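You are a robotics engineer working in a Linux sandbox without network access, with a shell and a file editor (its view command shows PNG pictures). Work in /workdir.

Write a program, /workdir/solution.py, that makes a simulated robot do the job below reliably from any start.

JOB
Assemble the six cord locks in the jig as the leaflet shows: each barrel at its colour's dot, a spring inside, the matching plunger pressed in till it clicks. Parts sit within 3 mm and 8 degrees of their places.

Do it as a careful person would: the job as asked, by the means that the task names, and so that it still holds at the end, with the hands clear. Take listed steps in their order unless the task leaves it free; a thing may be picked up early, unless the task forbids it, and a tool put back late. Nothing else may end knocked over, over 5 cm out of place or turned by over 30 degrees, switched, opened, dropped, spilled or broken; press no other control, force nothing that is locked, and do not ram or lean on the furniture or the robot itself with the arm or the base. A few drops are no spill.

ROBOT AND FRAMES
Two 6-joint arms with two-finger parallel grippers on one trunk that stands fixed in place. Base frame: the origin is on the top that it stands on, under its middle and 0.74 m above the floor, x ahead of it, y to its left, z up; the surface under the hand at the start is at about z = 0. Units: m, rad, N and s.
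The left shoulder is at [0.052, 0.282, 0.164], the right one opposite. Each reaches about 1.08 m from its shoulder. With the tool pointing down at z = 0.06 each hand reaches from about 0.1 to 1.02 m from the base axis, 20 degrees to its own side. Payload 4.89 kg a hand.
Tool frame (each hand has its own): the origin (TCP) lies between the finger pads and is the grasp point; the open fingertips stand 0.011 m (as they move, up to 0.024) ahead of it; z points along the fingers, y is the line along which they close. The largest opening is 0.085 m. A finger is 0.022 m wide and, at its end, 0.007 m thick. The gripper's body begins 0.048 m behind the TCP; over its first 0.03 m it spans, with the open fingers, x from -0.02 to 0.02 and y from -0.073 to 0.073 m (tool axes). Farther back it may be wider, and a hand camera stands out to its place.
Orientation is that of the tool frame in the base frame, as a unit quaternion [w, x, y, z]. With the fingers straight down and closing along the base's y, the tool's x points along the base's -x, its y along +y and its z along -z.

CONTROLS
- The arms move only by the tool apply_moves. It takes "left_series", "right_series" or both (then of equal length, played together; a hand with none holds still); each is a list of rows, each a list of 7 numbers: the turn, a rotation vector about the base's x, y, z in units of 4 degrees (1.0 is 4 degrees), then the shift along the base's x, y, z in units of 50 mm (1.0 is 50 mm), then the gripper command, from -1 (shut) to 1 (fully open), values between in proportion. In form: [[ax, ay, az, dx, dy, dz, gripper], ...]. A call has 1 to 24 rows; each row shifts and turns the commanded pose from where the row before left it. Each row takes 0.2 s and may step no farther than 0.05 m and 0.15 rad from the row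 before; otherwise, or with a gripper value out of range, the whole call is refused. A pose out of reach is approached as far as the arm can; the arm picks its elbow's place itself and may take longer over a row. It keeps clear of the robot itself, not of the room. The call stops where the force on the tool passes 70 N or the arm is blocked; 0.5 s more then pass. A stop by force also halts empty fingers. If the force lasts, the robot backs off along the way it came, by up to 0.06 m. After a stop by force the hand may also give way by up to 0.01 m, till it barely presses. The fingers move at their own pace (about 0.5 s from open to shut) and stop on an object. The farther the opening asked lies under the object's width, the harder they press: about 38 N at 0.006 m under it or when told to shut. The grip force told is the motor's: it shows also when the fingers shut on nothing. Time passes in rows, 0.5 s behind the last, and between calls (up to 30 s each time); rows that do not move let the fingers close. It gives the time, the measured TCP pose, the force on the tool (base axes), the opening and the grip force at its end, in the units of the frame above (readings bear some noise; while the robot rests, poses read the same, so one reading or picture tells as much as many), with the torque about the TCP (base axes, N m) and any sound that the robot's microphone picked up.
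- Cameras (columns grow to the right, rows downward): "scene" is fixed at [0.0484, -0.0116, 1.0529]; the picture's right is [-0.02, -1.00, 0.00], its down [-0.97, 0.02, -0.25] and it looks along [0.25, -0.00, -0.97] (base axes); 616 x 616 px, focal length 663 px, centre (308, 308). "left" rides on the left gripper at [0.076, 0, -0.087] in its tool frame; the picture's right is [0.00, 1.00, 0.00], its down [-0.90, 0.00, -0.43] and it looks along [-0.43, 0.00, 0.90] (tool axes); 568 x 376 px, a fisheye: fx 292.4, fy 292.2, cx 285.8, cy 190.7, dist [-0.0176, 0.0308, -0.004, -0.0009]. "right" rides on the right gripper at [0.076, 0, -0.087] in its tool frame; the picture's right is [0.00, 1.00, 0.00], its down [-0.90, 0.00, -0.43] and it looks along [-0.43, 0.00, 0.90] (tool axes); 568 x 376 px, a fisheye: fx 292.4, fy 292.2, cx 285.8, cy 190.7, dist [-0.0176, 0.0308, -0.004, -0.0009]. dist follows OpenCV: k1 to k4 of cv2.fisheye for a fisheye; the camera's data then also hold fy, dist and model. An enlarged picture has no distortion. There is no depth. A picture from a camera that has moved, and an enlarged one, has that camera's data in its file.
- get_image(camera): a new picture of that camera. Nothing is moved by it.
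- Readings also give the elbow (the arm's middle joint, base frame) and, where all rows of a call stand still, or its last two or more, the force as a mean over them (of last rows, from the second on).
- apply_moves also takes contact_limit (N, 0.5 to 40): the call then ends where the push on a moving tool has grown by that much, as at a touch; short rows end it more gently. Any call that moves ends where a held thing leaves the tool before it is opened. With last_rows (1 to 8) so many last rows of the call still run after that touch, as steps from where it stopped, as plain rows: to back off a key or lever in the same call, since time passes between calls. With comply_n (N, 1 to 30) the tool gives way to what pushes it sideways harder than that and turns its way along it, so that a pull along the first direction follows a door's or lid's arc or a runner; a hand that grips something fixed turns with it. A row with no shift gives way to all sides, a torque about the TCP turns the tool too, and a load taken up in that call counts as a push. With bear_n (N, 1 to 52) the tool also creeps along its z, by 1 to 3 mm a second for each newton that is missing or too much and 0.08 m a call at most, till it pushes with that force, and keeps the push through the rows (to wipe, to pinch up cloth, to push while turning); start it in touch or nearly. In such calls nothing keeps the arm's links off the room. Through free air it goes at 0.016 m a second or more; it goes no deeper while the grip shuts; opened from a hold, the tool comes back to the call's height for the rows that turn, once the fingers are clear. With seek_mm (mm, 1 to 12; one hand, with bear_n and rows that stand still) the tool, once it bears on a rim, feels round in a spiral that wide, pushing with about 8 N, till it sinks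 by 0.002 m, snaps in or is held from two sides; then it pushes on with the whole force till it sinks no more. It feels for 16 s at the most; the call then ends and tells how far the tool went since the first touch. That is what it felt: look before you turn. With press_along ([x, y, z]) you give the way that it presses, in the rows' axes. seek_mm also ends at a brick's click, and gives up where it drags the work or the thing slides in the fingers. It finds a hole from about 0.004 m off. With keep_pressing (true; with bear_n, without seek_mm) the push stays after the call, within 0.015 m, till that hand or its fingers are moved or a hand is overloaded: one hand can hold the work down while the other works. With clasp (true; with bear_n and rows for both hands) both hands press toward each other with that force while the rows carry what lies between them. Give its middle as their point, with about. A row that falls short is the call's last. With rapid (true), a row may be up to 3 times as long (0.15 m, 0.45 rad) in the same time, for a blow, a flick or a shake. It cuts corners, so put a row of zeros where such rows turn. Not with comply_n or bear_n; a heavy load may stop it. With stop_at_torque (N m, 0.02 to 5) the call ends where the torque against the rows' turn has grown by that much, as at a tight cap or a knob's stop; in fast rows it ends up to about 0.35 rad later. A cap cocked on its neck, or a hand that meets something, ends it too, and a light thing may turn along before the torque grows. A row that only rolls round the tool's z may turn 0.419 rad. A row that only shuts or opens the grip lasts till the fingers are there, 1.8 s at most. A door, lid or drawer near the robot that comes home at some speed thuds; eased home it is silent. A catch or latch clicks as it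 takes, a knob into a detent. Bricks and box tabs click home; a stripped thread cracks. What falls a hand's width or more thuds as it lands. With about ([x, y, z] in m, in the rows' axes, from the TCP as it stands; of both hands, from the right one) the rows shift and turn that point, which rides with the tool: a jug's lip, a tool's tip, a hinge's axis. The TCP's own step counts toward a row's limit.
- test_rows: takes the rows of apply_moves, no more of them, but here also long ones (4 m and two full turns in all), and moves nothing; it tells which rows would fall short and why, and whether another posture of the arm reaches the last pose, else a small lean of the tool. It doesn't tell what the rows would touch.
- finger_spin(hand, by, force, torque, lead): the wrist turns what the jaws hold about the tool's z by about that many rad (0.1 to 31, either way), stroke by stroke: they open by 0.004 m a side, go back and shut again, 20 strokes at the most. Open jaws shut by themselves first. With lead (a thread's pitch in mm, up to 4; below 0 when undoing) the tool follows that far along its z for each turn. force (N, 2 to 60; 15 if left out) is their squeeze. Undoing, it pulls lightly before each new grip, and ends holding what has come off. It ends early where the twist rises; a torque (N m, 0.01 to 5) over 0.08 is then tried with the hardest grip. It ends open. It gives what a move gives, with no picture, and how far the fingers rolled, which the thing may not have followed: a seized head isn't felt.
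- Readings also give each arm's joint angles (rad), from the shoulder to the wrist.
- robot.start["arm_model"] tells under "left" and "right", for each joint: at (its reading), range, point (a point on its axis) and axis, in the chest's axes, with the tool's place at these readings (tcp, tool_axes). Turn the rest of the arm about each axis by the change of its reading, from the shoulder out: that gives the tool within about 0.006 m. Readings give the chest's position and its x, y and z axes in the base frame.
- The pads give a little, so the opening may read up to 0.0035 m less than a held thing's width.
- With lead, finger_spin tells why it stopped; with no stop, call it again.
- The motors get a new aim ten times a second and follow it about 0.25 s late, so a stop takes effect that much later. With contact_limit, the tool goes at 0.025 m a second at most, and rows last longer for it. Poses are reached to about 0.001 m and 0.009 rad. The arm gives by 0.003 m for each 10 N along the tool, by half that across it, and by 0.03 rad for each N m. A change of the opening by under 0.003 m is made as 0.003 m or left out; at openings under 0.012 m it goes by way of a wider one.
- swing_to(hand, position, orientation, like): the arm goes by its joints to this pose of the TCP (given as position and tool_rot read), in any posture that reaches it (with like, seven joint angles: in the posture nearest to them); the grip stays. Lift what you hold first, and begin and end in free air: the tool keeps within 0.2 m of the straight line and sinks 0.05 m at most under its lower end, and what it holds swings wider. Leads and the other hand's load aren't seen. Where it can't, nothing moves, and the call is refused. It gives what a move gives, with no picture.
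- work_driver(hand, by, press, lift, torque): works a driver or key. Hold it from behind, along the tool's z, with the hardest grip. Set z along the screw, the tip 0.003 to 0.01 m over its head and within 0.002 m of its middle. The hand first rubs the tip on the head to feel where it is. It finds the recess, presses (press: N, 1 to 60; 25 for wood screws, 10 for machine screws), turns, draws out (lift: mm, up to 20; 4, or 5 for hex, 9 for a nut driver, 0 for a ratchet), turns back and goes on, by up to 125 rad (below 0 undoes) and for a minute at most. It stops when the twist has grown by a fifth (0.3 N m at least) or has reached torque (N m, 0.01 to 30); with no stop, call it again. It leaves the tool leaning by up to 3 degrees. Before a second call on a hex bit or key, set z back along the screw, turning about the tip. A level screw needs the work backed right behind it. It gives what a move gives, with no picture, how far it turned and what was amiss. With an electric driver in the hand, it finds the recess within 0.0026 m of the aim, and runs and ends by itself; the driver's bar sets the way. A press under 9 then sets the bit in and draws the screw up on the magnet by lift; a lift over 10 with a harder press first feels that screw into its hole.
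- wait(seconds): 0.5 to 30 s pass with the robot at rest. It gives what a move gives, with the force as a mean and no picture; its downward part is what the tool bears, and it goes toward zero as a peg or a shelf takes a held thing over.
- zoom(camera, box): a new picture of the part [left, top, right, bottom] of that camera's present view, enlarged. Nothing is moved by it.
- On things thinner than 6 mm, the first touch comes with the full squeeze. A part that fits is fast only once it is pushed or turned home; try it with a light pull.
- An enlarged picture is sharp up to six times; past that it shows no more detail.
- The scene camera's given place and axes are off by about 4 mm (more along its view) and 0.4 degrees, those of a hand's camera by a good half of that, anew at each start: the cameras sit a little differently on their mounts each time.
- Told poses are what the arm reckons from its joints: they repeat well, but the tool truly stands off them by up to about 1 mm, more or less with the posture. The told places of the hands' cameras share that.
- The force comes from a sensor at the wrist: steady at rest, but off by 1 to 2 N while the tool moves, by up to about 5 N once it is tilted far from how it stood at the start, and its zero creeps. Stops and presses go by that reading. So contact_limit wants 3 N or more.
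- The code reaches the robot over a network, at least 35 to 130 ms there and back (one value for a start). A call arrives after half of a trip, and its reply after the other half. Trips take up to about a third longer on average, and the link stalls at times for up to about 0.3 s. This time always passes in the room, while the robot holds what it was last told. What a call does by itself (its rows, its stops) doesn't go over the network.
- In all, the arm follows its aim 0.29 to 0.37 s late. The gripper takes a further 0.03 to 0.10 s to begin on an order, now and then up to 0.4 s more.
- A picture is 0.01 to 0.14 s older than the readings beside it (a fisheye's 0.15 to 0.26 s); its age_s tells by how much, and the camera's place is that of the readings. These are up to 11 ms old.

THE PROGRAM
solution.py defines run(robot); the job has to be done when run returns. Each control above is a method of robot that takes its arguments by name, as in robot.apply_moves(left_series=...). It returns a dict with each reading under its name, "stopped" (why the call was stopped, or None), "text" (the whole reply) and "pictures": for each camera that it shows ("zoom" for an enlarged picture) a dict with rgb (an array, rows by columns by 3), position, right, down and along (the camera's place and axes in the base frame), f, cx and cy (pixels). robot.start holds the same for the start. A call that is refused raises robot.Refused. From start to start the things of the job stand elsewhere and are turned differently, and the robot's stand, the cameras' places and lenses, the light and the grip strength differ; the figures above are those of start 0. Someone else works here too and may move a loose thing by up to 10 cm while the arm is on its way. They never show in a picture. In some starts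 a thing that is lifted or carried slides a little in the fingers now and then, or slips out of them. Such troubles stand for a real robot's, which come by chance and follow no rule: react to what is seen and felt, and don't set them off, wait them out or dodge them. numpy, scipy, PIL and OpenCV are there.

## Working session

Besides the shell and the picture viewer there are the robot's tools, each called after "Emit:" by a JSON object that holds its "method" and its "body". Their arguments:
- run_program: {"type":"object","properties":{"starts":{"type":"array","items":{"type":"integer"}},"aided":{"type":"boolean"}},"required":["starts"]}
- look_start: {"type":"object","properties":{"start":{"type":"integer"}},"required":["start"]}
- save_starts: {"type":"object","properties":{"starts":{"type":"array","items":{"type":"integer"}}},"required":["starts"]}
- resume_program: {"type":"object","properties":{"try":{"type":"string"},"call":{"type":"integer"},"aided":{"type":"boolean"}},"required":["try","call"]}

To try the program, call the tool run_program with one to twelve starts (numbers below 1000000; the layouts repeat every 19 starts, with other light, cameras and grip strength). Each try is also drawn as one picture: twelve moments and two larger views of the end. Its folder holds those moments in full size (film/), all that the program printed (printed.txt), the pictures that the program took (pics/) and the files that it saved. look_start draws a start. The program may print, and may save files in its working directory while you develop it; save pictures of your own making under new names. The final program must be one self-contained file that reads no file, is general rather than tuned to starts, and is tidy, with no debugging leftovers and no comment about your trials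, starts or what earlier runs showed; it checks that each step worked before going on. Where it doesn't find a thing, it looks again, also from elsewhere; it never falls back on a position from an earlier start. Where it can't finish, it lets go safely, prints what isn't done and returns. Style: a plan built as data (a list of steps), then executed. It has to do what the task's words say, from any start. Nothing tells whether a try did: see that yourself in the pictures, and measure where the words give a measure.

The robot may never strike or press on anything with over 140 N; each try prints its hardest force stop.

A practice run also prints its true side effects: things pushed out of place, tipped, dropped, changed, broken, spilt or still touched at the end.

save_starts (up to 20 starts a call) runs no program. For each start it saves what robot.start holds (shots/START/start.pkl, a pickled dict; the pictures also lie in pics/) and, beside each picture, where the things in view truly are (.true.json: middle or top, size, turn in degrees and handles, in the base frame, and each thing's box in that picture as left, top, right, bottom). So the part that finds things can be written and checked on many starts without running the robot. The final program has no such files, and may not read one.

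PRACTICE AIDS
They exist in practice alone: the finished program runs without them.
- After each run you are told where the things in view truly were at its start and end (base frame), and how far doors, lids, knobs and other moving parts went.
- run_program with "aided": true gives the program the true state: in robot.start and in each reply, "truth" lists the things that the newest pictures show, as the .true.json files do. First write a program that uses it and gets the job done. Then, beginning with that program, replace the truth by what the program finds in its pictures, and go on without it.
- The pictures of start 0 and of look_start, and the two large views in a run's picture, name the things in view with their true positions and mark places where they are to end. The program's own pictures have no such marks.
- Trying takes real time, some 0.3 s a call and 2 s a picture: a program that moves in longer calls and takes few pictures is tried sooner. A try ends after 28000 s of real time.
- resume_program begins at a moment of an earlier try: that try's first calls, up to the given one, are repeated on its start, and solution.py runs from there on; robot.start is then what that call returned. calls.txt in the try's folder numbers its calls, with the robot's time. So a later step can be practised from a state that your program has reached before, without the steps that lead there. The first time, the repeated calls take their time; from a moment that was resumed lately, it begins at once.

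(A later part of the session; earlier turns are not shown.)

```bash
cd /workdir && cat src/d_motion.py src/e_fit.py
```

```text
# ---------------------------------------------------------------- moving the hands

ROW_SHIFT, ROW_TURN, MOST_ROWS = 0.05, 4 * DEG, 24
STRIDE, SWIVEL = 0.04, 0.14


def split_yaw(axes):
    """A tool orientation as a yaw and the tilt (a rotation vector) that is left."""
    yaw = heading(axes[:, 1]) - np.pi / 2
    return yaw, rotvec(turn(Z * -yaw) @ axes @ tool_axes(0).T)


def line(a, b, laps=0, stride=STRIDE):
    """Poses from a (left out) to b, a row apart; the yaw goes so many laps the long way round."""
    (yaw, tilt), (end_yaw, end_tilt) = split_yaw(a[:3, :3]), split_yaw(b[:3, :3])
    spin = wrap(end_yaw - yaw) + 2 * np.pi * laps
    step = b[:3, 3] - a[:3, 3]
    count = int(max(np.linalg.norm(step) / stride, np.hypot(spin, np.linalg.norm(end_tilt - tilt)) / SWIVEL)) + 1
    return [pose(a[:3, 3] + s * step, turn(Z * (yaw + s * spin)) @ turn(tilt + s * (end_tilt - tilt)) @ tool_axes(0))
            for s in np.arange(1, count + 1) / count]


class Hand:
    """One arm with its gripper and camera.  It reports where it is when a snap is heard."""

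    def __init__(self, robot, name, readings, report_snap):
        self.robot, self.name, self.readings, self.report_snap = robot, name, readings, report_snap
        self.lens = robot.start["pictures"][name]
        self.mount, self.mount_share = CAMERA_MOUNT, 0.0
        self.aim = self.pose
        self.asked = FULL_GAP
        self.rested, self.adrift = True, False

    def read(self, what):
        return self.readings[f"{self.name}_{what}"]

    @property
    def pose(self):
        w, *xyz = self.read("tool_rot")
        return pose(self.read("position"), Rotation.from_quat([*xyz, w]).as_matrix())

    @property
    def gap(self):
        return self.read("finger_gap")

    def take_in(self, reply):
        self.readings.update(reply)
        if "snap" in str(reply.get("heard")):
            self.report_snap(self.read("position"))
        return reply["stopped"]

    def send(self, rows, **options):
        """Plays the rows; returns why they were stopped, if they were."""
        grip = float(np.clip(2 * self.asked / FULL_GAP - 1, -1, 1))
        series = [[*map(float, row), grip] for row in rows]
        self.rested = False
        return self.take_in(self.robot.apply_moves(**{f"{self.name}_series": series}, **options))

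    def follow(self, poses, **options):
        """Goes through the poses, or as far as it gets; returns why it was stopped, if it was."""
        for first in range(0, len(poses), MOST_ROWS):
            rows, aim = [], self.aim
            for T in poses[first:first + MOST_ROWS]:
                # The robot takes three decimals; what is rounded off goes into the next row.
                row = np.round([*rotvec(T[:3, :3] @ aim[:3, :3].T) / ROW_TURN, *(T[:3, 3] - aim[:3, 3]) / ROW_SHIFT], 3)
                aim = pose(aim[:3, 3] + row[3:] * ROW_SHIFT, turn(row[:3] * ROW_TURN) @ aim[:3, :3])
                rows.append(row)
            stopped = self.send(rows, **options)
            self.aim = self.pose if stopped else aim
            if self.adrift or not self.is_at(self.aim):
                self.rest()
            if stopped or self.adrift or not self.is_at(self.aim):
                if not stopped and not self.adrift: DEBUG(f'SHORT {self.name} aim {self.aim[:3, 3] * 1000} {DESC(self.aim)} is {self.pose[:3, 3] * 1000} {DESC(self.pose)} J {np.round(self.read("joint angles"), 2).tolist()} {STATE["text"][:420]}')
                self.aim, self.adrift = self.pose, False
                return stopped

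    def is_at(self, T):
        error = inverse(T) @ self.pose
        return np.linalg.norm(error[:3, 3]) < 3 * MM and np.linalg.norm(rotvec(error[:3, :3])) < 2 * DEG

    def move(self, T, stride=STRIDE, **options):
        return self.follow(line(self.aim, T, stride=stride), **options)

    def bear(self, force, rows, **options):
        """Pushes straight down with this force.  Where that leaves the commanded pose shows after the next move."""
        self.send([[0] * 6] * rows, bear_n=force, press_along=[0, 0, -1], **options)
        self.aim, self.adrift = self.pose, True

    def grip(self, gap):
        if gap != self.asked:
            self.asked = gap
            self.send([[0] * 6])

    def rest(self):
        if not self.rested:
            self.take_in(self.robot.wait(seconds=0.5))
            self.rested = True

    def blind_view(self, tool=None):
        """What the camera would cover from this pose, without a picture taken."""
        return View(self.lens, self.pose if tool is None else tool, self.mount, self.gap)

    def look(self, points=None):
        """A picture: the whole of it, or enlarged to hold these points."""
        self.rest()
        if points is None:
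            picture = self.robot.get_image(camera=self.name)["pictures"][self.name]
        else:
            view = self.blind_view()
            pixels = view.project(points)
            half = np.clip(np.ptp(pixels, axis=0).max() / 2, view.size[0] / 12, view.size[1] / 2 - 1)
            middle = np.clip((pixels.min(0) + pixels.max(0)) / 2, half, view.size - half)
            box = [int(v) for v in (*(middle - half), *(middle + half))]
            picture = self.robot.zoom(camera=self.name, box=box)["pictures"]["zoom"]
        told = Rotation.from_matrix(np.c_[picture["right"], picture["down"], picture["along"]]).as_matrix()
        tool = pose(self.read("position"), told @ CAMERA_MOUNT[:3, :3].T)
        drift = inverse(self.aim) @ tool
        self.aim = self.aim @ pose(drift[:3, 3] / 2, turn(rotvec(drift[:3, :3]) / 2))
        return View(picture, tool, self.mount, self.gap, None if points is None else np.mean(points, 0))


def viewpoint(point, yaw, slant, distance):
    """The tool pose whose camera sees the point clear of the fingers, this far off the plumb line."""
    off_axis = 13 * DEG
    axes = tool_axes(yaw, off_axis - slant)
    sight = axes @ [-np.sin(off_axis), 0, np.cos(off_axis)]
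    return pose(point - distance * sight - axes @ CAMERA_MOUNT[:3, 3], axes)


def park_pose(name, inward=0.0):
    """High above the table, the shoulder turned inward by this angle."""
    azimuth = -SIDE[name] * inward
    return pose(arm_base(name) + turn(Z * azimuth) @ [0.32, -SIDE[name] * ARM_OFFSET, 0.58], tool_axes(azimuth))


# ---------------------------------------------------------------- fitting outlines to pictures

COLOURS = ("red", "blue", "yellow")


def smooth(image, sigma):
    return cv2.GaussianBlur(image, (0, 0), sigma)


def disc(radius):
    return cv2.getStructuringElement(cv2.MORPH_ELLIPSE, (2 * int(round(radius)) + 1,) * 2)


def stuff(view, name):
    """How much each pixel looks like this material: from 0 (not at all) to 1."""
    if name not in view.layers:
        rgb = smooth(view.rgb.astype(np.float32), 0.8)
        total = rgb.sum(-1) + 12
        warm, cool = (rgb[..., 0] - rgb[..., 1]) / total, (rgb[..., 2] - rgb[..., 1]) / total
        if name == "dark":
            score = np.log(700 / total) / 2.5
        else:
            score = {"red": (warm - abs(cool) - 0.04) / 0.18,
                     "blue": (cool - 0.04) / 0.14,
                     "yellow": (-cool - 0.9 * abs(warm - 0.03) - 0.06) / 0.09,
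                     "wood": np.minimum((warm - 0.02) / 0.045, (0.08 - abs(warm + cool)) / 0.04)}[name]
        if name in COLOURS:
            solid = score > 0.5
            score = score + (binary_fill_holes(solid) & ~solid) * 9
        view.layers[name] = np.clip(score, 0, 1).astype(np.float32)
    return view.layers[name]


def outline(view, solids, count):
    """Points along the outline of joined convex solids, and their outward normals in the picture."""
    hulls = []
    for solid in solids:
        pixels = view.project(solid)
        order = cv2.convexHull(pixels.astype(np.float32), returnPoints=False)[:, 0]
        edges = np.roll(pixels[order], -1, 0) - pixels[order]
        hulls.append((solid[order], pixels[order], edges, unit(edges[:, ::-1] * [1, -1])))
    spacing = sum(np.linalg.norm(hull[2], axis=1).sum() for hull in hulls) / count
    points, normals = [], []
    for hull in hulls:
        corners, _, edges, outward = hull
        run = np.r_[0, np.cumsum(np.linalg.norm(edges, axis=1))]
        place = np.interp(np.arange(spacing / 2, run[-1], spacing), run, np.arange(len(run)))
        edge = place.astype(int)
        on_edge = corners[edge] + (place - edge)[:, None] * (corners[(edge + 1) % len(corners)] - corners[edge])
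        free = np.ones(len(edge), bool)
        for other in hulls:
            if other is not hull:
                free &= (view.project(on_edge) @ other[3].T - np.sum(other[1] * other[3], 1)).max(1) > 0.5
        points.append(on_edge[free])
        normals.append(outward[edge][free])
    return np.vstack(points), np.vstack(normals)


def find_edges(view, score, pixels, normals, reach):
    """Along each normal: how far out the score falls most steeply, and by how much."""
    step = max(1.0, reach / 12)
    offsets = np.arange(-int(reach / step) - 3, int(reach / step) + 4) * step
    profile = view.sample(score, pixels[:, None] + offsets[:, None] * normals[:, None])
    fall = (profile[:, :-4] + profile[:, 1:-3] - profile[:, 3:-1] - profile[:, 4:]) / 2
    offsets = offsets[2:-2]
    best = 1 + np.argmax((fall * (1 - 0.5 * (offsets / reach) ** 2))[:, 1:-1], axis=1)
    before, peak, after = (fall[np.arange(len(best)), best + k] for k in (-1, 0, 1))
    between = np.clip((before - after) / np.minimum(2 * (before - 2 * peak + after), -1e-6), -0.5, 0.5)
    return offsets[best] + between * step, peak


@dataclass
class Sight:
    """Convex solids (in a thing's own frame) that a view should show where the score is high."""
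    view: View
    solids: list
    score: np.ndarray
    hidden: np.ndarray = None


def fit(T, sights, freedom, axes=None, reach=4 * MM):
    """Moves a thing till its outlines lie on the pictures' edges.

    The freedom is how far it may be off T: three shifts and three turns along the axes.
    Returns its pose and the share of its visible outline that met an edge.
    """
    axes = np.eye(3) if axes is None else axes
    freedom, change, share = np.maximum(freedom, 1e-7), np.zeros(6), 0.0
    start = T
    for part in (1, 1, 0.7, 0.5, 0.35, 0.25, 0, 0, 0):
        lhs, rhs, met = np.diag(freedom ** -2.0), -change / freedom ** 2, []
        for sight in sights:
            view, scale = sight.view, sight.view.scale(T[:3, 3])
            points, normals = outline(view, [carry(T, solid) for solid in sight.solids], 120)
            pixels = view.project(points)
            seen = view.shows(pixels, 4)
            if sight.hidden is not None:
                seen &= view.sample(sight.hidden, pixels) < 0.01
            if seen.sum() < 6:
                continue
            points, normals, pixels = points[seen], normals[seen], pixels[seen]
            blur = max(0.7, 0.15 * MM * scale)
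            span = max(part * reach * scale, 4 * blur)
            miss, fall = find_edges(view, sight.score, pixels, normals, span)
            push = np.stack([np.sum((view.project(points + 1e-4 * axis) - pixels) * normals, 1) for axis in axes.T], 1) / 1e-4
            jacobian = np.c_[push, np.cross((points - T[:3, 3]) @ axes, push)]
            weight = np.clip(fall / 0.15 - 0.3, 0, 1) / (1 + (3 * miss / span) ** 2) / (6 * blur ** 2)
            # Blur makes a whole outline seem a little wider or narrower; that says nothing of its distance.
            swell = weight / (weight.sum() + (0.3 * MM * scale) ** -2)
            lhs += jacobian.T @ (weight[:, None] * (jacobian - swell @ jacobian))
            rhs += jacobian.T @ (weight * (miss - swell @ miss))
            met.append((fall > 0.08) & (abs(miss - swell @ miss) < 2.2 * blur))
        if not met:
            return T, 0.0
        share = float(np.concatenate(met).mean())
        change += np.linalg.solve(lhs, rhs)
        T = pose(start[:3, 3] + axes @ change[:3], turn(axes @ change[3:]) @ start[:3, :3])
    return T, share


def pad_solids(gap):
    return [np.array([(x, side * y, z) for x, z in pad_outline(gap) for y in (gap / 2, gap / 2 + PAD_THICK)])
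            for side in (1, -1)]


def finger_solids(gap):
    """Roughly what the fingers hide from their own camera, in the tool frame."""
    end, y = tip(gap), gap / 2
    finger = [[(x, y + dy, z) for x in (-0.012, 0.012) for dy in (0, 0.015) for z in (end, end - 0.04)],
              [(x, side, z) for x in (-0.021, 0.021) for side, z in
               ((y, end - 0.038), (y + 0.035, end - 0.038), (0.075, -0.065), (0.0, -0.065))]]
    return [np.array(solid) * [1, side, 1] for solid in finger for side in (1, -1)]


def behind_fingers(view, grow=4):
    return view.mask([carry(view.tool, solid) for solid in finger_solids(view.gap)], grow)


def measure_mount(view):
    """The camera's true place on the hand, from where it sees the open finger pads; and the fit's share."""
    end, y = tip(view.gap), view.gap / 2
    backs = [np.array([(x, side * (y + dy), z) for x in (-0.004, 0.014) for dy in (0.0045, 0.03) for z in (end - 0.004, end - 0.05)])
             for side in (1, -1)]
    hidden = view.mask([carry(view.tool, back) for back in backs])
    sight = Sight(view, pad_solids(view.gap), stuff(view, "dark"), hidden)
    T, share = fit(view.tool, [sight], [6 * MM] * 3 + [0] * 3, view.tool[:3, :3], reach=9 * MM)
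    return inverse(T) @ view.tool @ view.mount, share
```

```bash
cd /workdir && cat src/f_parts.py src/g_table.py
```

```text
# ---------------------------------------------------------------- the parts

def oval(long, short, *heights, power=2.5):
    """The corners of an upright oval prism; sizes in mm."""
    angle = np.linspace(0, 2 * np.pi, 32, endpoint=False)
    ring = np.c_[np.cos(angle), np.sin(angle)]
    ring = np.sign(ring) * abs(ring) ** (2 / power) * [long / 2, short / 2]
    return np.vstack([np.c_[ring, np.full(len(ring), z)] for z in heights]) * MM


def tipped(angle, roll=0):
    """A part with its top tipped toward +x by this many degrees, after a roll about its axis."""
    return turn(Y * angle * DEG) @ turn(Z * roll * DEG)


@dataclass(eq=False)
class Kind:
    """A sort of part.  In its own frame z points up as assembled and x along the oval's length."""
    name: str
    solids: list
    half: np.ndarray
    rests: list         # the ways in which it can rest on a flat top
    racked: float       # the height of its middle in its tray or rack
    seated: float       # and in the jig
    handle: tuple       # the stretch of its axis that the pads should hold
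    drops: tuple        # how far above its seat it may be let go
    mouth: float        # the height of the rim that it goes through

    def height(self, axes):
        """How high its middle lies over what it rests on."""
        return -np.min(np.vstack(self.solids) @ axes[2])


BARREL = Kind("barrel", [oval(19.9, 14.9, -13.2, 13.4)], np.array([10, 7.5, 13.5]) * MM,
              [tipped(0), tipped(90, 90), tipped(90)], racked=17.5 * MM, seated=25.5 * MM,
              handle=(2 * MM, 13 * MM), drops=(0,), mouth=22 * MM)
SPRING = Kind("spring", [oval(8, 8, -8, 8, power=2)], np.array([4, 4, 8]) * MM,
              [tipped(0), tipped(90, 90)], racked=17 * MM, seated=22 * MM,
              handle=(3.5 * MM, 8 * MM), drops=(15.5 * MM, 17 * MM, 18.5 * MM), mouth=39 * MM)
PLUNGER = Kind("plunger", [np.vstack([oval(18.5, 13.5, 11.5), oval(19.9, 14.9, 10.8, 3.5)]),
                           np.vstack([oval(14.5, 9.4, 3.5, -10.2), oval(12, 7, -11.5)])], np.array([10, 7.5, 11.5]) * MM,
               [tipped(80, 90), tipped(78), tipped(180), tipped(0)], racked=16.5 * MM, seated=41.5 * MM,
               handle=(3.5 * MM, 11 * MM), drops=(1 * MM, 2.5 * MM), mouth=39 * MM)
KINDS = (BARREL, SPRING, PLUNGER)


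@dataclass(eq=False)
class Part:
    """A part and its pose.  It shows only above its floor; a sure one needs no closer look."""
    kind: Kind
    colour: str
    pose: np.ndarray
    floor: float = 0.0
    sure: bool = False
    quality: float = 0.0

    @property
    def place(self):
        return self.pose[:3, 3]

    @property
    def upright(self):
        return self.pose[2, 2] > 0.95

    def solids(self):
        """What shows of it, in the base frame."""
        return [np.maximum(carry(self.pose, solid), [-9, -9, self.floor]) for solid in self.kind.solids]

    def box(self):
        return Box(self.pose, self.kind.half, 0.4 * self.kind.half.min())

    def sight(self, view, score, hidden=None):
        return Sight(view, [carry(inverse(self.pose), solid) for solid in self.solids()], score, hidden)

    def __str__(self):
        return f"{self.colour} {self.kind.name}"


def wire(view, grey):
    """How much each pixel looks like a spring: curly and, off grey things, bluer than its ground."""
    mm = MM * view.scale(view.focus)
    rgb = view.rgb.astype(np.float32)
    light = np.log(rgb.sum(-1) + 60)
    down, across = np.gradient((smooth(light, max(0.8, 0.15 * mm)) - smooth(light, max(1.6, 0.4 * mm))) * max(1, 0.2 * mm))
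    a, b, c = (smooth(square, mm) for square in (across * across, across * down, down * down))
    curly = np.sqrt(np.maximum((a + c) / 2 - np.hypot((a - c) / 2, b), 0))
    curly -= 1.5 * np.median(curly)
    rgb = smooth(rgb, max(1.0, 0.25 * mm))
    cool = (rgb[..., 2] - rgb[..., :2].mean(-1)) / (rgb.sum(-1) + 12)
    bluer = cool - cv2.morphologyEx(smooth(cool, mm), cv2.MORPH_OPEN, np.ones((int(13 * mm) | 1,) * 2))
    steel = np.min([(bluer - 0.002) / 0.008, (cool + 0.1) / 0.04, (curly - 0.002) / 0.005], 0)
    steel = cv2.morphologyEx(np.clip(steel, 0, 1), cv2.MORPH_CLOSE, disc(2.5 * mm))
    coil = np.clip((curly - 0.005) / 0.015, 0, 1) * (mm > 3)
    return np.where(grey, cv2.morphologyEx(coil, cv2.MORPH_OPEN, disc(2 * mm)), steel) if grey.any() else steel


def match(view, score, hidden, guesses, reach):
    """Slides each guessed part over the score, up to reach.  Returns the one that explains most of it."""
    scale = view.scale(guesses[0].place)
    shrink = min(1.0, 2000 / scale)
    slide, half = int(reach * scale * shrink), int(0.02 * scale * shrink)

    def crop(image, middle):
        to_crop = np.c_[np.eye(2) * shrink, slide + half - middle * shrink]
        return cv2.warpAffine(image, to_crop, (2 * (slide + half) + 1,) * 2)

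    middle = view.project(guesses[0].place)
    gain = crop(((2 * score - 1) * (hidden == 0)).astype(np.float32), middle)
    best = (-np.inf,)
    for guess in guesses:
        stamp = np.zeros((2 * half + 1,) * 2, np.uint8)
        own = view.project(guess.place)
        for solid in guess.solids():
            hull = cv2.convexHull(((view.project(solid) - own) * shrink + half).astype(np.float32))
            cv2.fillConvexPoly(stamp, np.round(hull * 8).astype(np.int32), 1, cv2.LINE_8, 3)
        _, top, _, at = cv2.minMaxLoc(cv2.matchTemplate(gain, stamp.astype(np.float32), cv2.TM_CCORR))
        top *= 1 if guess.sure else 0.85
        if top > best[0]:
            best = top, guess, middle + (np.array(at) - slide) / shrink, top / max(1, stamp.sum())
    _, guess, pixel, quality = best
    return replace(guess, pose=pose(view.at_height(pixel, guess.place[2]), guess.pose[:3, :3]), quality=quality)


# ---------------------------------------------------------------- what stands on the table

PITCH, SEAT_COUNT = 0.045, 6
PLATE_TOP, RING_TOP, RING_OFFSET, RACK_TOP, TRAY_FLOOR = 0.012, 0.022, 0.023, 0.016, 0.004
DOTS = np.array([[0, (k - 2.5) * PITCH, PLATE_TOP] for k in range(SEAT_COUNT)])
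TRAY_PLACES = np.array([[x * PITCH, y * PITCH, BARREL.racked] for x in (-1, 0, 1) for y in (-0.5, 0.5)])
LEAFLET_ICONS = np.array([[x, y + 0.038 * k, z] for x, y, z in ((0.066, 0.08, 0.113), (0.132, -0.055, 0.227))
                          for k in range(3)])
RACKS = {PLUNGER: (0.15, 0.09), SPRING: (0.23, 0.044)}
TABLE_NEAR, TABLE_FAR, TABLE_SIDE = -0.06, 0.7, 0.66
JIG_TO_WALL, JIG_TO_SIDE = 0.39, 0.63


def block(frame, x, y, length, width, height, radius=0.0):
    """A box that stands on the table at (x, y) of the frame."""
    return Box(frame @ pose((x, y, height / 2)), np.array([length, width, height]) / 2, radius)


def blobs(mask):
    """The middles and pixel counts of a mask's patches."""
    _, _, stats, middles = cv2.connectedComponentsWithStats(mask.astype(np.uint8))
    return zip(middles[1:], stats[1:, cv2.CC_STAT_AREA])


def spots(views, colours, z, least, most):
    """Where patches of these colours lie if they are at the height z; least and most are areas in square mm."""
    found = []
    for view, colour in product(views, colours):
        for pixel, count in blobs(stuff(view, colour) > 0.3):
            if count > 12:
                point = view.at_height(pixel, z)
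                if least < count / (MM * view.scale(point)) ** 2 < most:
                    found.append(point)
    return np.reshape(found, (-1, 3))


def constellation(model, seen, slack, needed):
    """The pose on the table that lays the model's points on most of their spots, or None."""
    model, seen = model[:, 0] + 1j * model[:, 1], [s[:, 0] + 1j * s[:, 1] for s in seen]
    best, best_score = None, 0
    for i, j in combinations(range(len(model)), 2):
        spans = seen[j][None] - seen[i][:, None]
        for a, b in np.argwhere(abs(abs(spans) - abs(model[j] - model[i])) < slack):
            laid = seen[i][a] + (model - model[i]) * np.exp(1j * np.angle(spans[a, b] / (model[j] - model[i])))
            nearest = np.array([s[np.argmin(abs(s - p))] if len(s) else np.inf for s, p in zip(seen, laid)])
            hit = abs(nearest - laid) < slack
            score = np.sum(1 - 0.5 * abs(nearest - laid)[hit] / slack)
            if hit.sum() >= needed and score > best_score:
                best, best_score = (model[hit], nearest[hit]), score
    if best is None:
        return None
    own, found = best
    yaw = np.angle(np.sum((found - found.mean()) * np.conj(own - own.mean())))
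    origin = found.mean() - own.mean() * np.exp(1j * yaw)
    return pose((origin.real, origin.imag, 0), turn(Z * yaw))


def mean_stuff(views, name, points):
    """A material's score at these points, as a mean over the views that show them."""
    total, count = np.zeros(points.shape[:-1]), np.zeros(points.shape[:-1])
    for view in views:
        pixels = view.project(points)
        shown = view.shows(pixels, 2)
        shown[shown] = view.sample(behind_fingers(view), pixels[shown]) < 0.5
        total[shown] += view.sample(stuff(view, name), pixels[shown])
        count += shown
    return total / np.maximum(count, 1)


@dataclass(eq=False)
class Seat:
    """A ring of the jig, the colour of its dot, the kinds of parts that are in it and their poses as last seen."""
    index: int
    colour: str = None
    holds: tuple = ()
    seen: dict = field(default_factory=dict)
    cocked: bool = False
    clicked: bool = False
    checked: bool = False

    def frame(self, jig, kind):
        """The pose of a part of this kind when it is home."""
        return jig @ pose((RING_OFFSET, DOTS[self.index, 1], kind.seated), turn(Z * np.pi / 2))

    def skew(self, jig, kind):
        """How far the part of this kind is turned out of line."""
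        return wrap(heading(self.seen[kind][:3, 0]) - heading(self.frame(jig, kind)[:3, 0]))

    def dot(self, view, hidden):
        return Sight(view, [oval(12, 12, 0, power=2) + DOTS[self.index]], stuff(view, self.colour), hidden)

    def colour_of(self, kind):
        return "steel" if kind is SPRING else self.colour

    @property
    def due(self):
        """The kind of part that goes in next."""
        return next((kind for kind in KINDS if kind not in self.holds), None)


class Table:
    """All that is known of the things on the table."""

    def __init__(self):
        self.jig = self.leaflet = self.tray = None
        self.racks, self.parts = {}, []
        self.seats = [Seat(k) for k in range(SEAT_COUNT)]
        self.barred = {name: [] for name in SIDE}   # joint angles at which an arm fell short

    def note_snap(self, place):
        for seat in self.seats:
            seat.clicked |= SPRING in seat.holds and apart(seat.frame(self.jig, PLUNGER)[:3, 3], place) < PITCH / 2

    def covers(self, points):
        """Whether these points are over the table."""
        x, y = np.moveaxis(points - self.jig[:3, 3], -1, 0)[:2]
        return (points[..., 0] > TABLE_NEAR) & (x < JIG_TO_WALL) & (abs(y) < JIG_TO_SIDE)

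    def bounds(self):
        """The wall behind the table, the ends of the room for work, and the leaflet."""
        wall = 0.62 if self.jig is None else self.jig[0, 3] + JIG_TO_WALL
        boxes = [Box(pose(place), np.ones(3)) for place in ((wall + 1, 0, 0), (0, 1.75, 0), (0, -1.75, 0))]
        return boxes + ([self.leaflet] if self.leaflet else [])

    def find_leaflet(self, views):
        seen = [spots(views, [colour], icon[2], 70, 400) for icon, colour in zip(LEAFLET_ICONS, 2 * COLOURS)]
        frame = constellation(LEAFLET_ICONS, seen, 10 * MM, 5)
        if frame is None:
            raise Trouble("the leaflet is not to be seen")
        self.leaflet = Box(frame @ pose(axes=turn(Y * 30 * DEG)) @ pose((0.075, 0, 0.15)), np.array([0.078, 0.213, 0.158]))

    def find_jig(self, views):
        """Notes the colours of the dots and returns the jig's rough pose."""
        row = constellation(DOTS, [spots(views, COLOURS, PLATE_TOP, 60, 170)] * SEAT_COUNT, 3 * MM, SEAT_COUNT)
        if row is None:
            raise Trouble("the jig is not to be seen")
        rings = np.vstack([oval(21, 26, RING_TOP / MM) + [RING_OFFSET, y, 0] for y in DOTS[:, 1]])
        jig = max((row, row @ pose(axes=turn(Z * np.pi))), key=lambda T: mean_stuff(views, "dark", carry(T, rings)).mean())
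        scores = [mean_stuff(views, colour, carry(jig, DOTS)) for colour in COLOURS]
        for seat, best in zip(self.seats, np.argmax(scores, 0)):
            seat.colour = COLOURS[best]
        return jig

    def find_racks(self, views):
        cell = 2 * MM
        grid = np.stack(np.meshgrid(np.arange(0, TABLE_FAR, cell), np.arange(-TABLE_SIDE, TABLE_SIDE, cell), RACK_TOP), -1)[:, :, 0]
        wood = cv2.morphologyEx(np.uint8((mean_stuff(views, "wood", grid) > 0.55) & self.covers(grid)), cv2.MORPH_OPEN, disc(2))
        for contour in cv2.findContours(wood, cv2.RETR_EXTERNAL, cv2.CHAIN_APPROX_SIMPLE)[0]:
            corners = cv2.boxPoints(cv2.minAreaRect(contour)) * cell + grid[0, 0, :2]
            short, long = sorted((corners[1] - corners[0], corners[2] - corners[1]), key=np.linalg.norm)
            for kind, size in RACKS.items():
                if np.allclose([np.linalg.norm(long), np.linalg.norm(short)], size, atol=0.014):
                    self.racks[kind] = block(pose((*corners.mean(0), 0), turn(Z * heading(long))), 0, 0, *size, RACK_TOP)

    def find_tray(self, views):
        seen = [p for p in spots(views, COLOURS, BARREL.racked, 200, 650) if self.support(p) == 0]
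        frame = constellation(TRAY_PLACES, [np.reshape(seen, (-1, 3))] * len(TRAY_PLACES), 5 * MM, 5)
        if frame is not None:
            self.tray = frame

    def jig_boxes(self):
        return [block(self.jig, 0.019, 0, 0.06, 0.3, PLATE_TOP), block(self.jig, 0.019, 0, 0.024, 0.34, 3 * MM),
                *(block(self.jig, 0.019, y, 0.01, 0.01, 6 * MM) for y in (-0.159, 0.159))]

    def tray_boxes(self):
        if self.tray is None:
            return []
        return [block(self.tray, 0, 0, 0.18, 0.13, TRAY_FLOOR),
                *(block(self.tray, x, 0, 0.005, 0.13, 0.012) for x in (-0.0875, 0.0875)),
                *(block(self.tray, 0, y, 0.18, 0.005, 0.012) for y in (-0.0625, 0.0625))]

    def rings(self):
        return [block(self.jig, RING_OFFSET, y, 0.025, 0.03, RING_TOP, 2 * MM) for y in DOTS[:, 1]]

    def seated(self, *seats):
        """The barrels and plungers in these seats, or in all."""
        return [Part(kind, seat.colour, seat.frame(self.jig, kind), RING_TOP)
                for seat in seats or self.seats for kind in seat.holds if kind is not SPRING]

    def obstacles(self, but=None):
        """All that a hand could run into, the table's top included."""
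        boxes = [Box(pose((0, 0, -0.5)), np.array([2, 2, 0.5])), *self.racks.values(), *self.tray_boxes()]
        boxes += [self.leaflet] if self.leaflet else []
        boxes += self.jig_boxes() + self.rings() if self.jig is not None else []
        return boxes + [part.box() for part in self.parts + self.seated() if part is not but]

    def support(self, point):
        """The height of the flat top on which a thing at this place would rest."""
        tops = self.jig_boxes()[:2] + self.tray_boxes()[:1] + list(self.racks.values())
        return max([2 * box.half[2] for box in tops if box.distance(np.array([point[0], point[1], MM])) < 0], default=0)

    def lookalikes(self, colour):
        """The dots and seated parts that could be taken for a loose part of this colour, as solids."""
        seats = [seat for seat in self.seats if colour in (seat.colour, "steel")]
        dots = [carry(self.jig, oval(12, 12, 0, power=2) + DOTS[seat.index]) for seat in seats]
        return dots + [solid for seat in seats for part in self.seated(seat) for solid in part.solids()]

    def evidence(self, view, colour):
        """The score for parts of this colour in a view, and the mask of what in it is no loose part."""
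        mm = MM * view.scale(view.focus)
        solids = [*view.body, self.leaflet.corners(), *(solid for part in self.seated() for solid in part.solids())]
        hidden = behind_fingers(view) | view.mask(solids + self.lookalikes(colour), int(2 * mm))
        if colour in COLOURS:
            return stuff(view, colour), hidden
        rings = [carry(self.jig, oval(25, 30, PLATE_TOP / MM, RING_TOP / MM) + [RING_OFFSET, y, 0]) for y in DOTS[:, 1]]
        painted = np.max([stuff(view, name) for name in COLOURS], 0) > 0.4
        hidden |= view.mask(rings, int(mm)) | cv2.dilate(np.uint8(painted), disc(1.5 * mm))
        return wire(view, view.mask([box.corners() for box in self.jig_boxes() + self.tray_boxes()], int(2 * mm))), hidden

    def guesses(self, view, pixel, kind, colour):
        """For each way in which a part could rest so as to show at this pixel: the part in all its turns."""
        floor = self.support(view.at_height(pixel, 0.018))
        ways = [(axes, floor + kind.height(axes), False) for axes in kind.rests]
        if kind in self.racks and self.racks[kind].distance(view.at_height(pixel, 0.022) - 0.01 * Z) < 0:
            ways = [(tipped(0), kind.racked, True), *ways]
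        elif (kind, floor) in ((BARREL, TRAY_FLOOR), (SPRING, 0)):
            ways[0] = (*ways[0][:2], True)
        elif floor == TRAY_FLOOR and len(self.seated()) < SEAT_COUNT:
            ways = []
        for axes, z, usual in ways:
            level = abs(axes[2, 2]) > 0.95
            count = (1 if kind is SPRING else 10) if level else (24 if kind is PLUNGER else 12)
            yield [Part(kind, colour, pose(view.at_height(pixel, z), turn(Z * yaw) @ axes), floor, usual)
                   for yaw in np.linspace(0, np.pi * (2 if count == 24 else 1), count, endpoint=False)]

    def detect(self, view, colour):
        """The loose parts of this colour that a view shows."""
        score, hidden = self.evidence(view, colour)
        kinds, least = ([BARREL, PLUNGER], 130) if colour in COLOURS else ([SPRING], 25)
        left, found = score * (hidden == 0), []
        for pixel, count in blobs(left > 0.5):
            point = view.at_height(pixel, 0.01)
            scale = view.scale(point)
            area = count / (MM * scale) ** 2
            while least < area < 1300 and self.covers(point) and view.shows(pixel, 0.012 * scale):
                guesses = [guess for kind in kinds for way in self.guesses(view, pixel, kind, colour) for guess in way]
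                part = match(view, left, hidden, guesses, np.sqrt(area) * MM * 0.6)
                if part.quality < 0.35:
                    break
                covered = view.mask(part.solids(), int(MM * scale))
                left, area = left * (covered == 0), area - covered.sum() / (MM * scale) ** 2
                found.append(replace(part, sure=part.sure and part.quality > 0.65))
        return found

    def notice(self, view):
        """Adds the parts that a view shows to the known ones."""
        for colour in (*COLOURS, "steel"):
            for part in self.detect(view, colour):
                same = [known for known in self.parts if known.colour == colour and apart(known.place, part.place) < 8 * MM]
                if all(part.quality > known.quality for known in same):
                    self.parts = [known for known in self.parts if known not in same] + [part]
```

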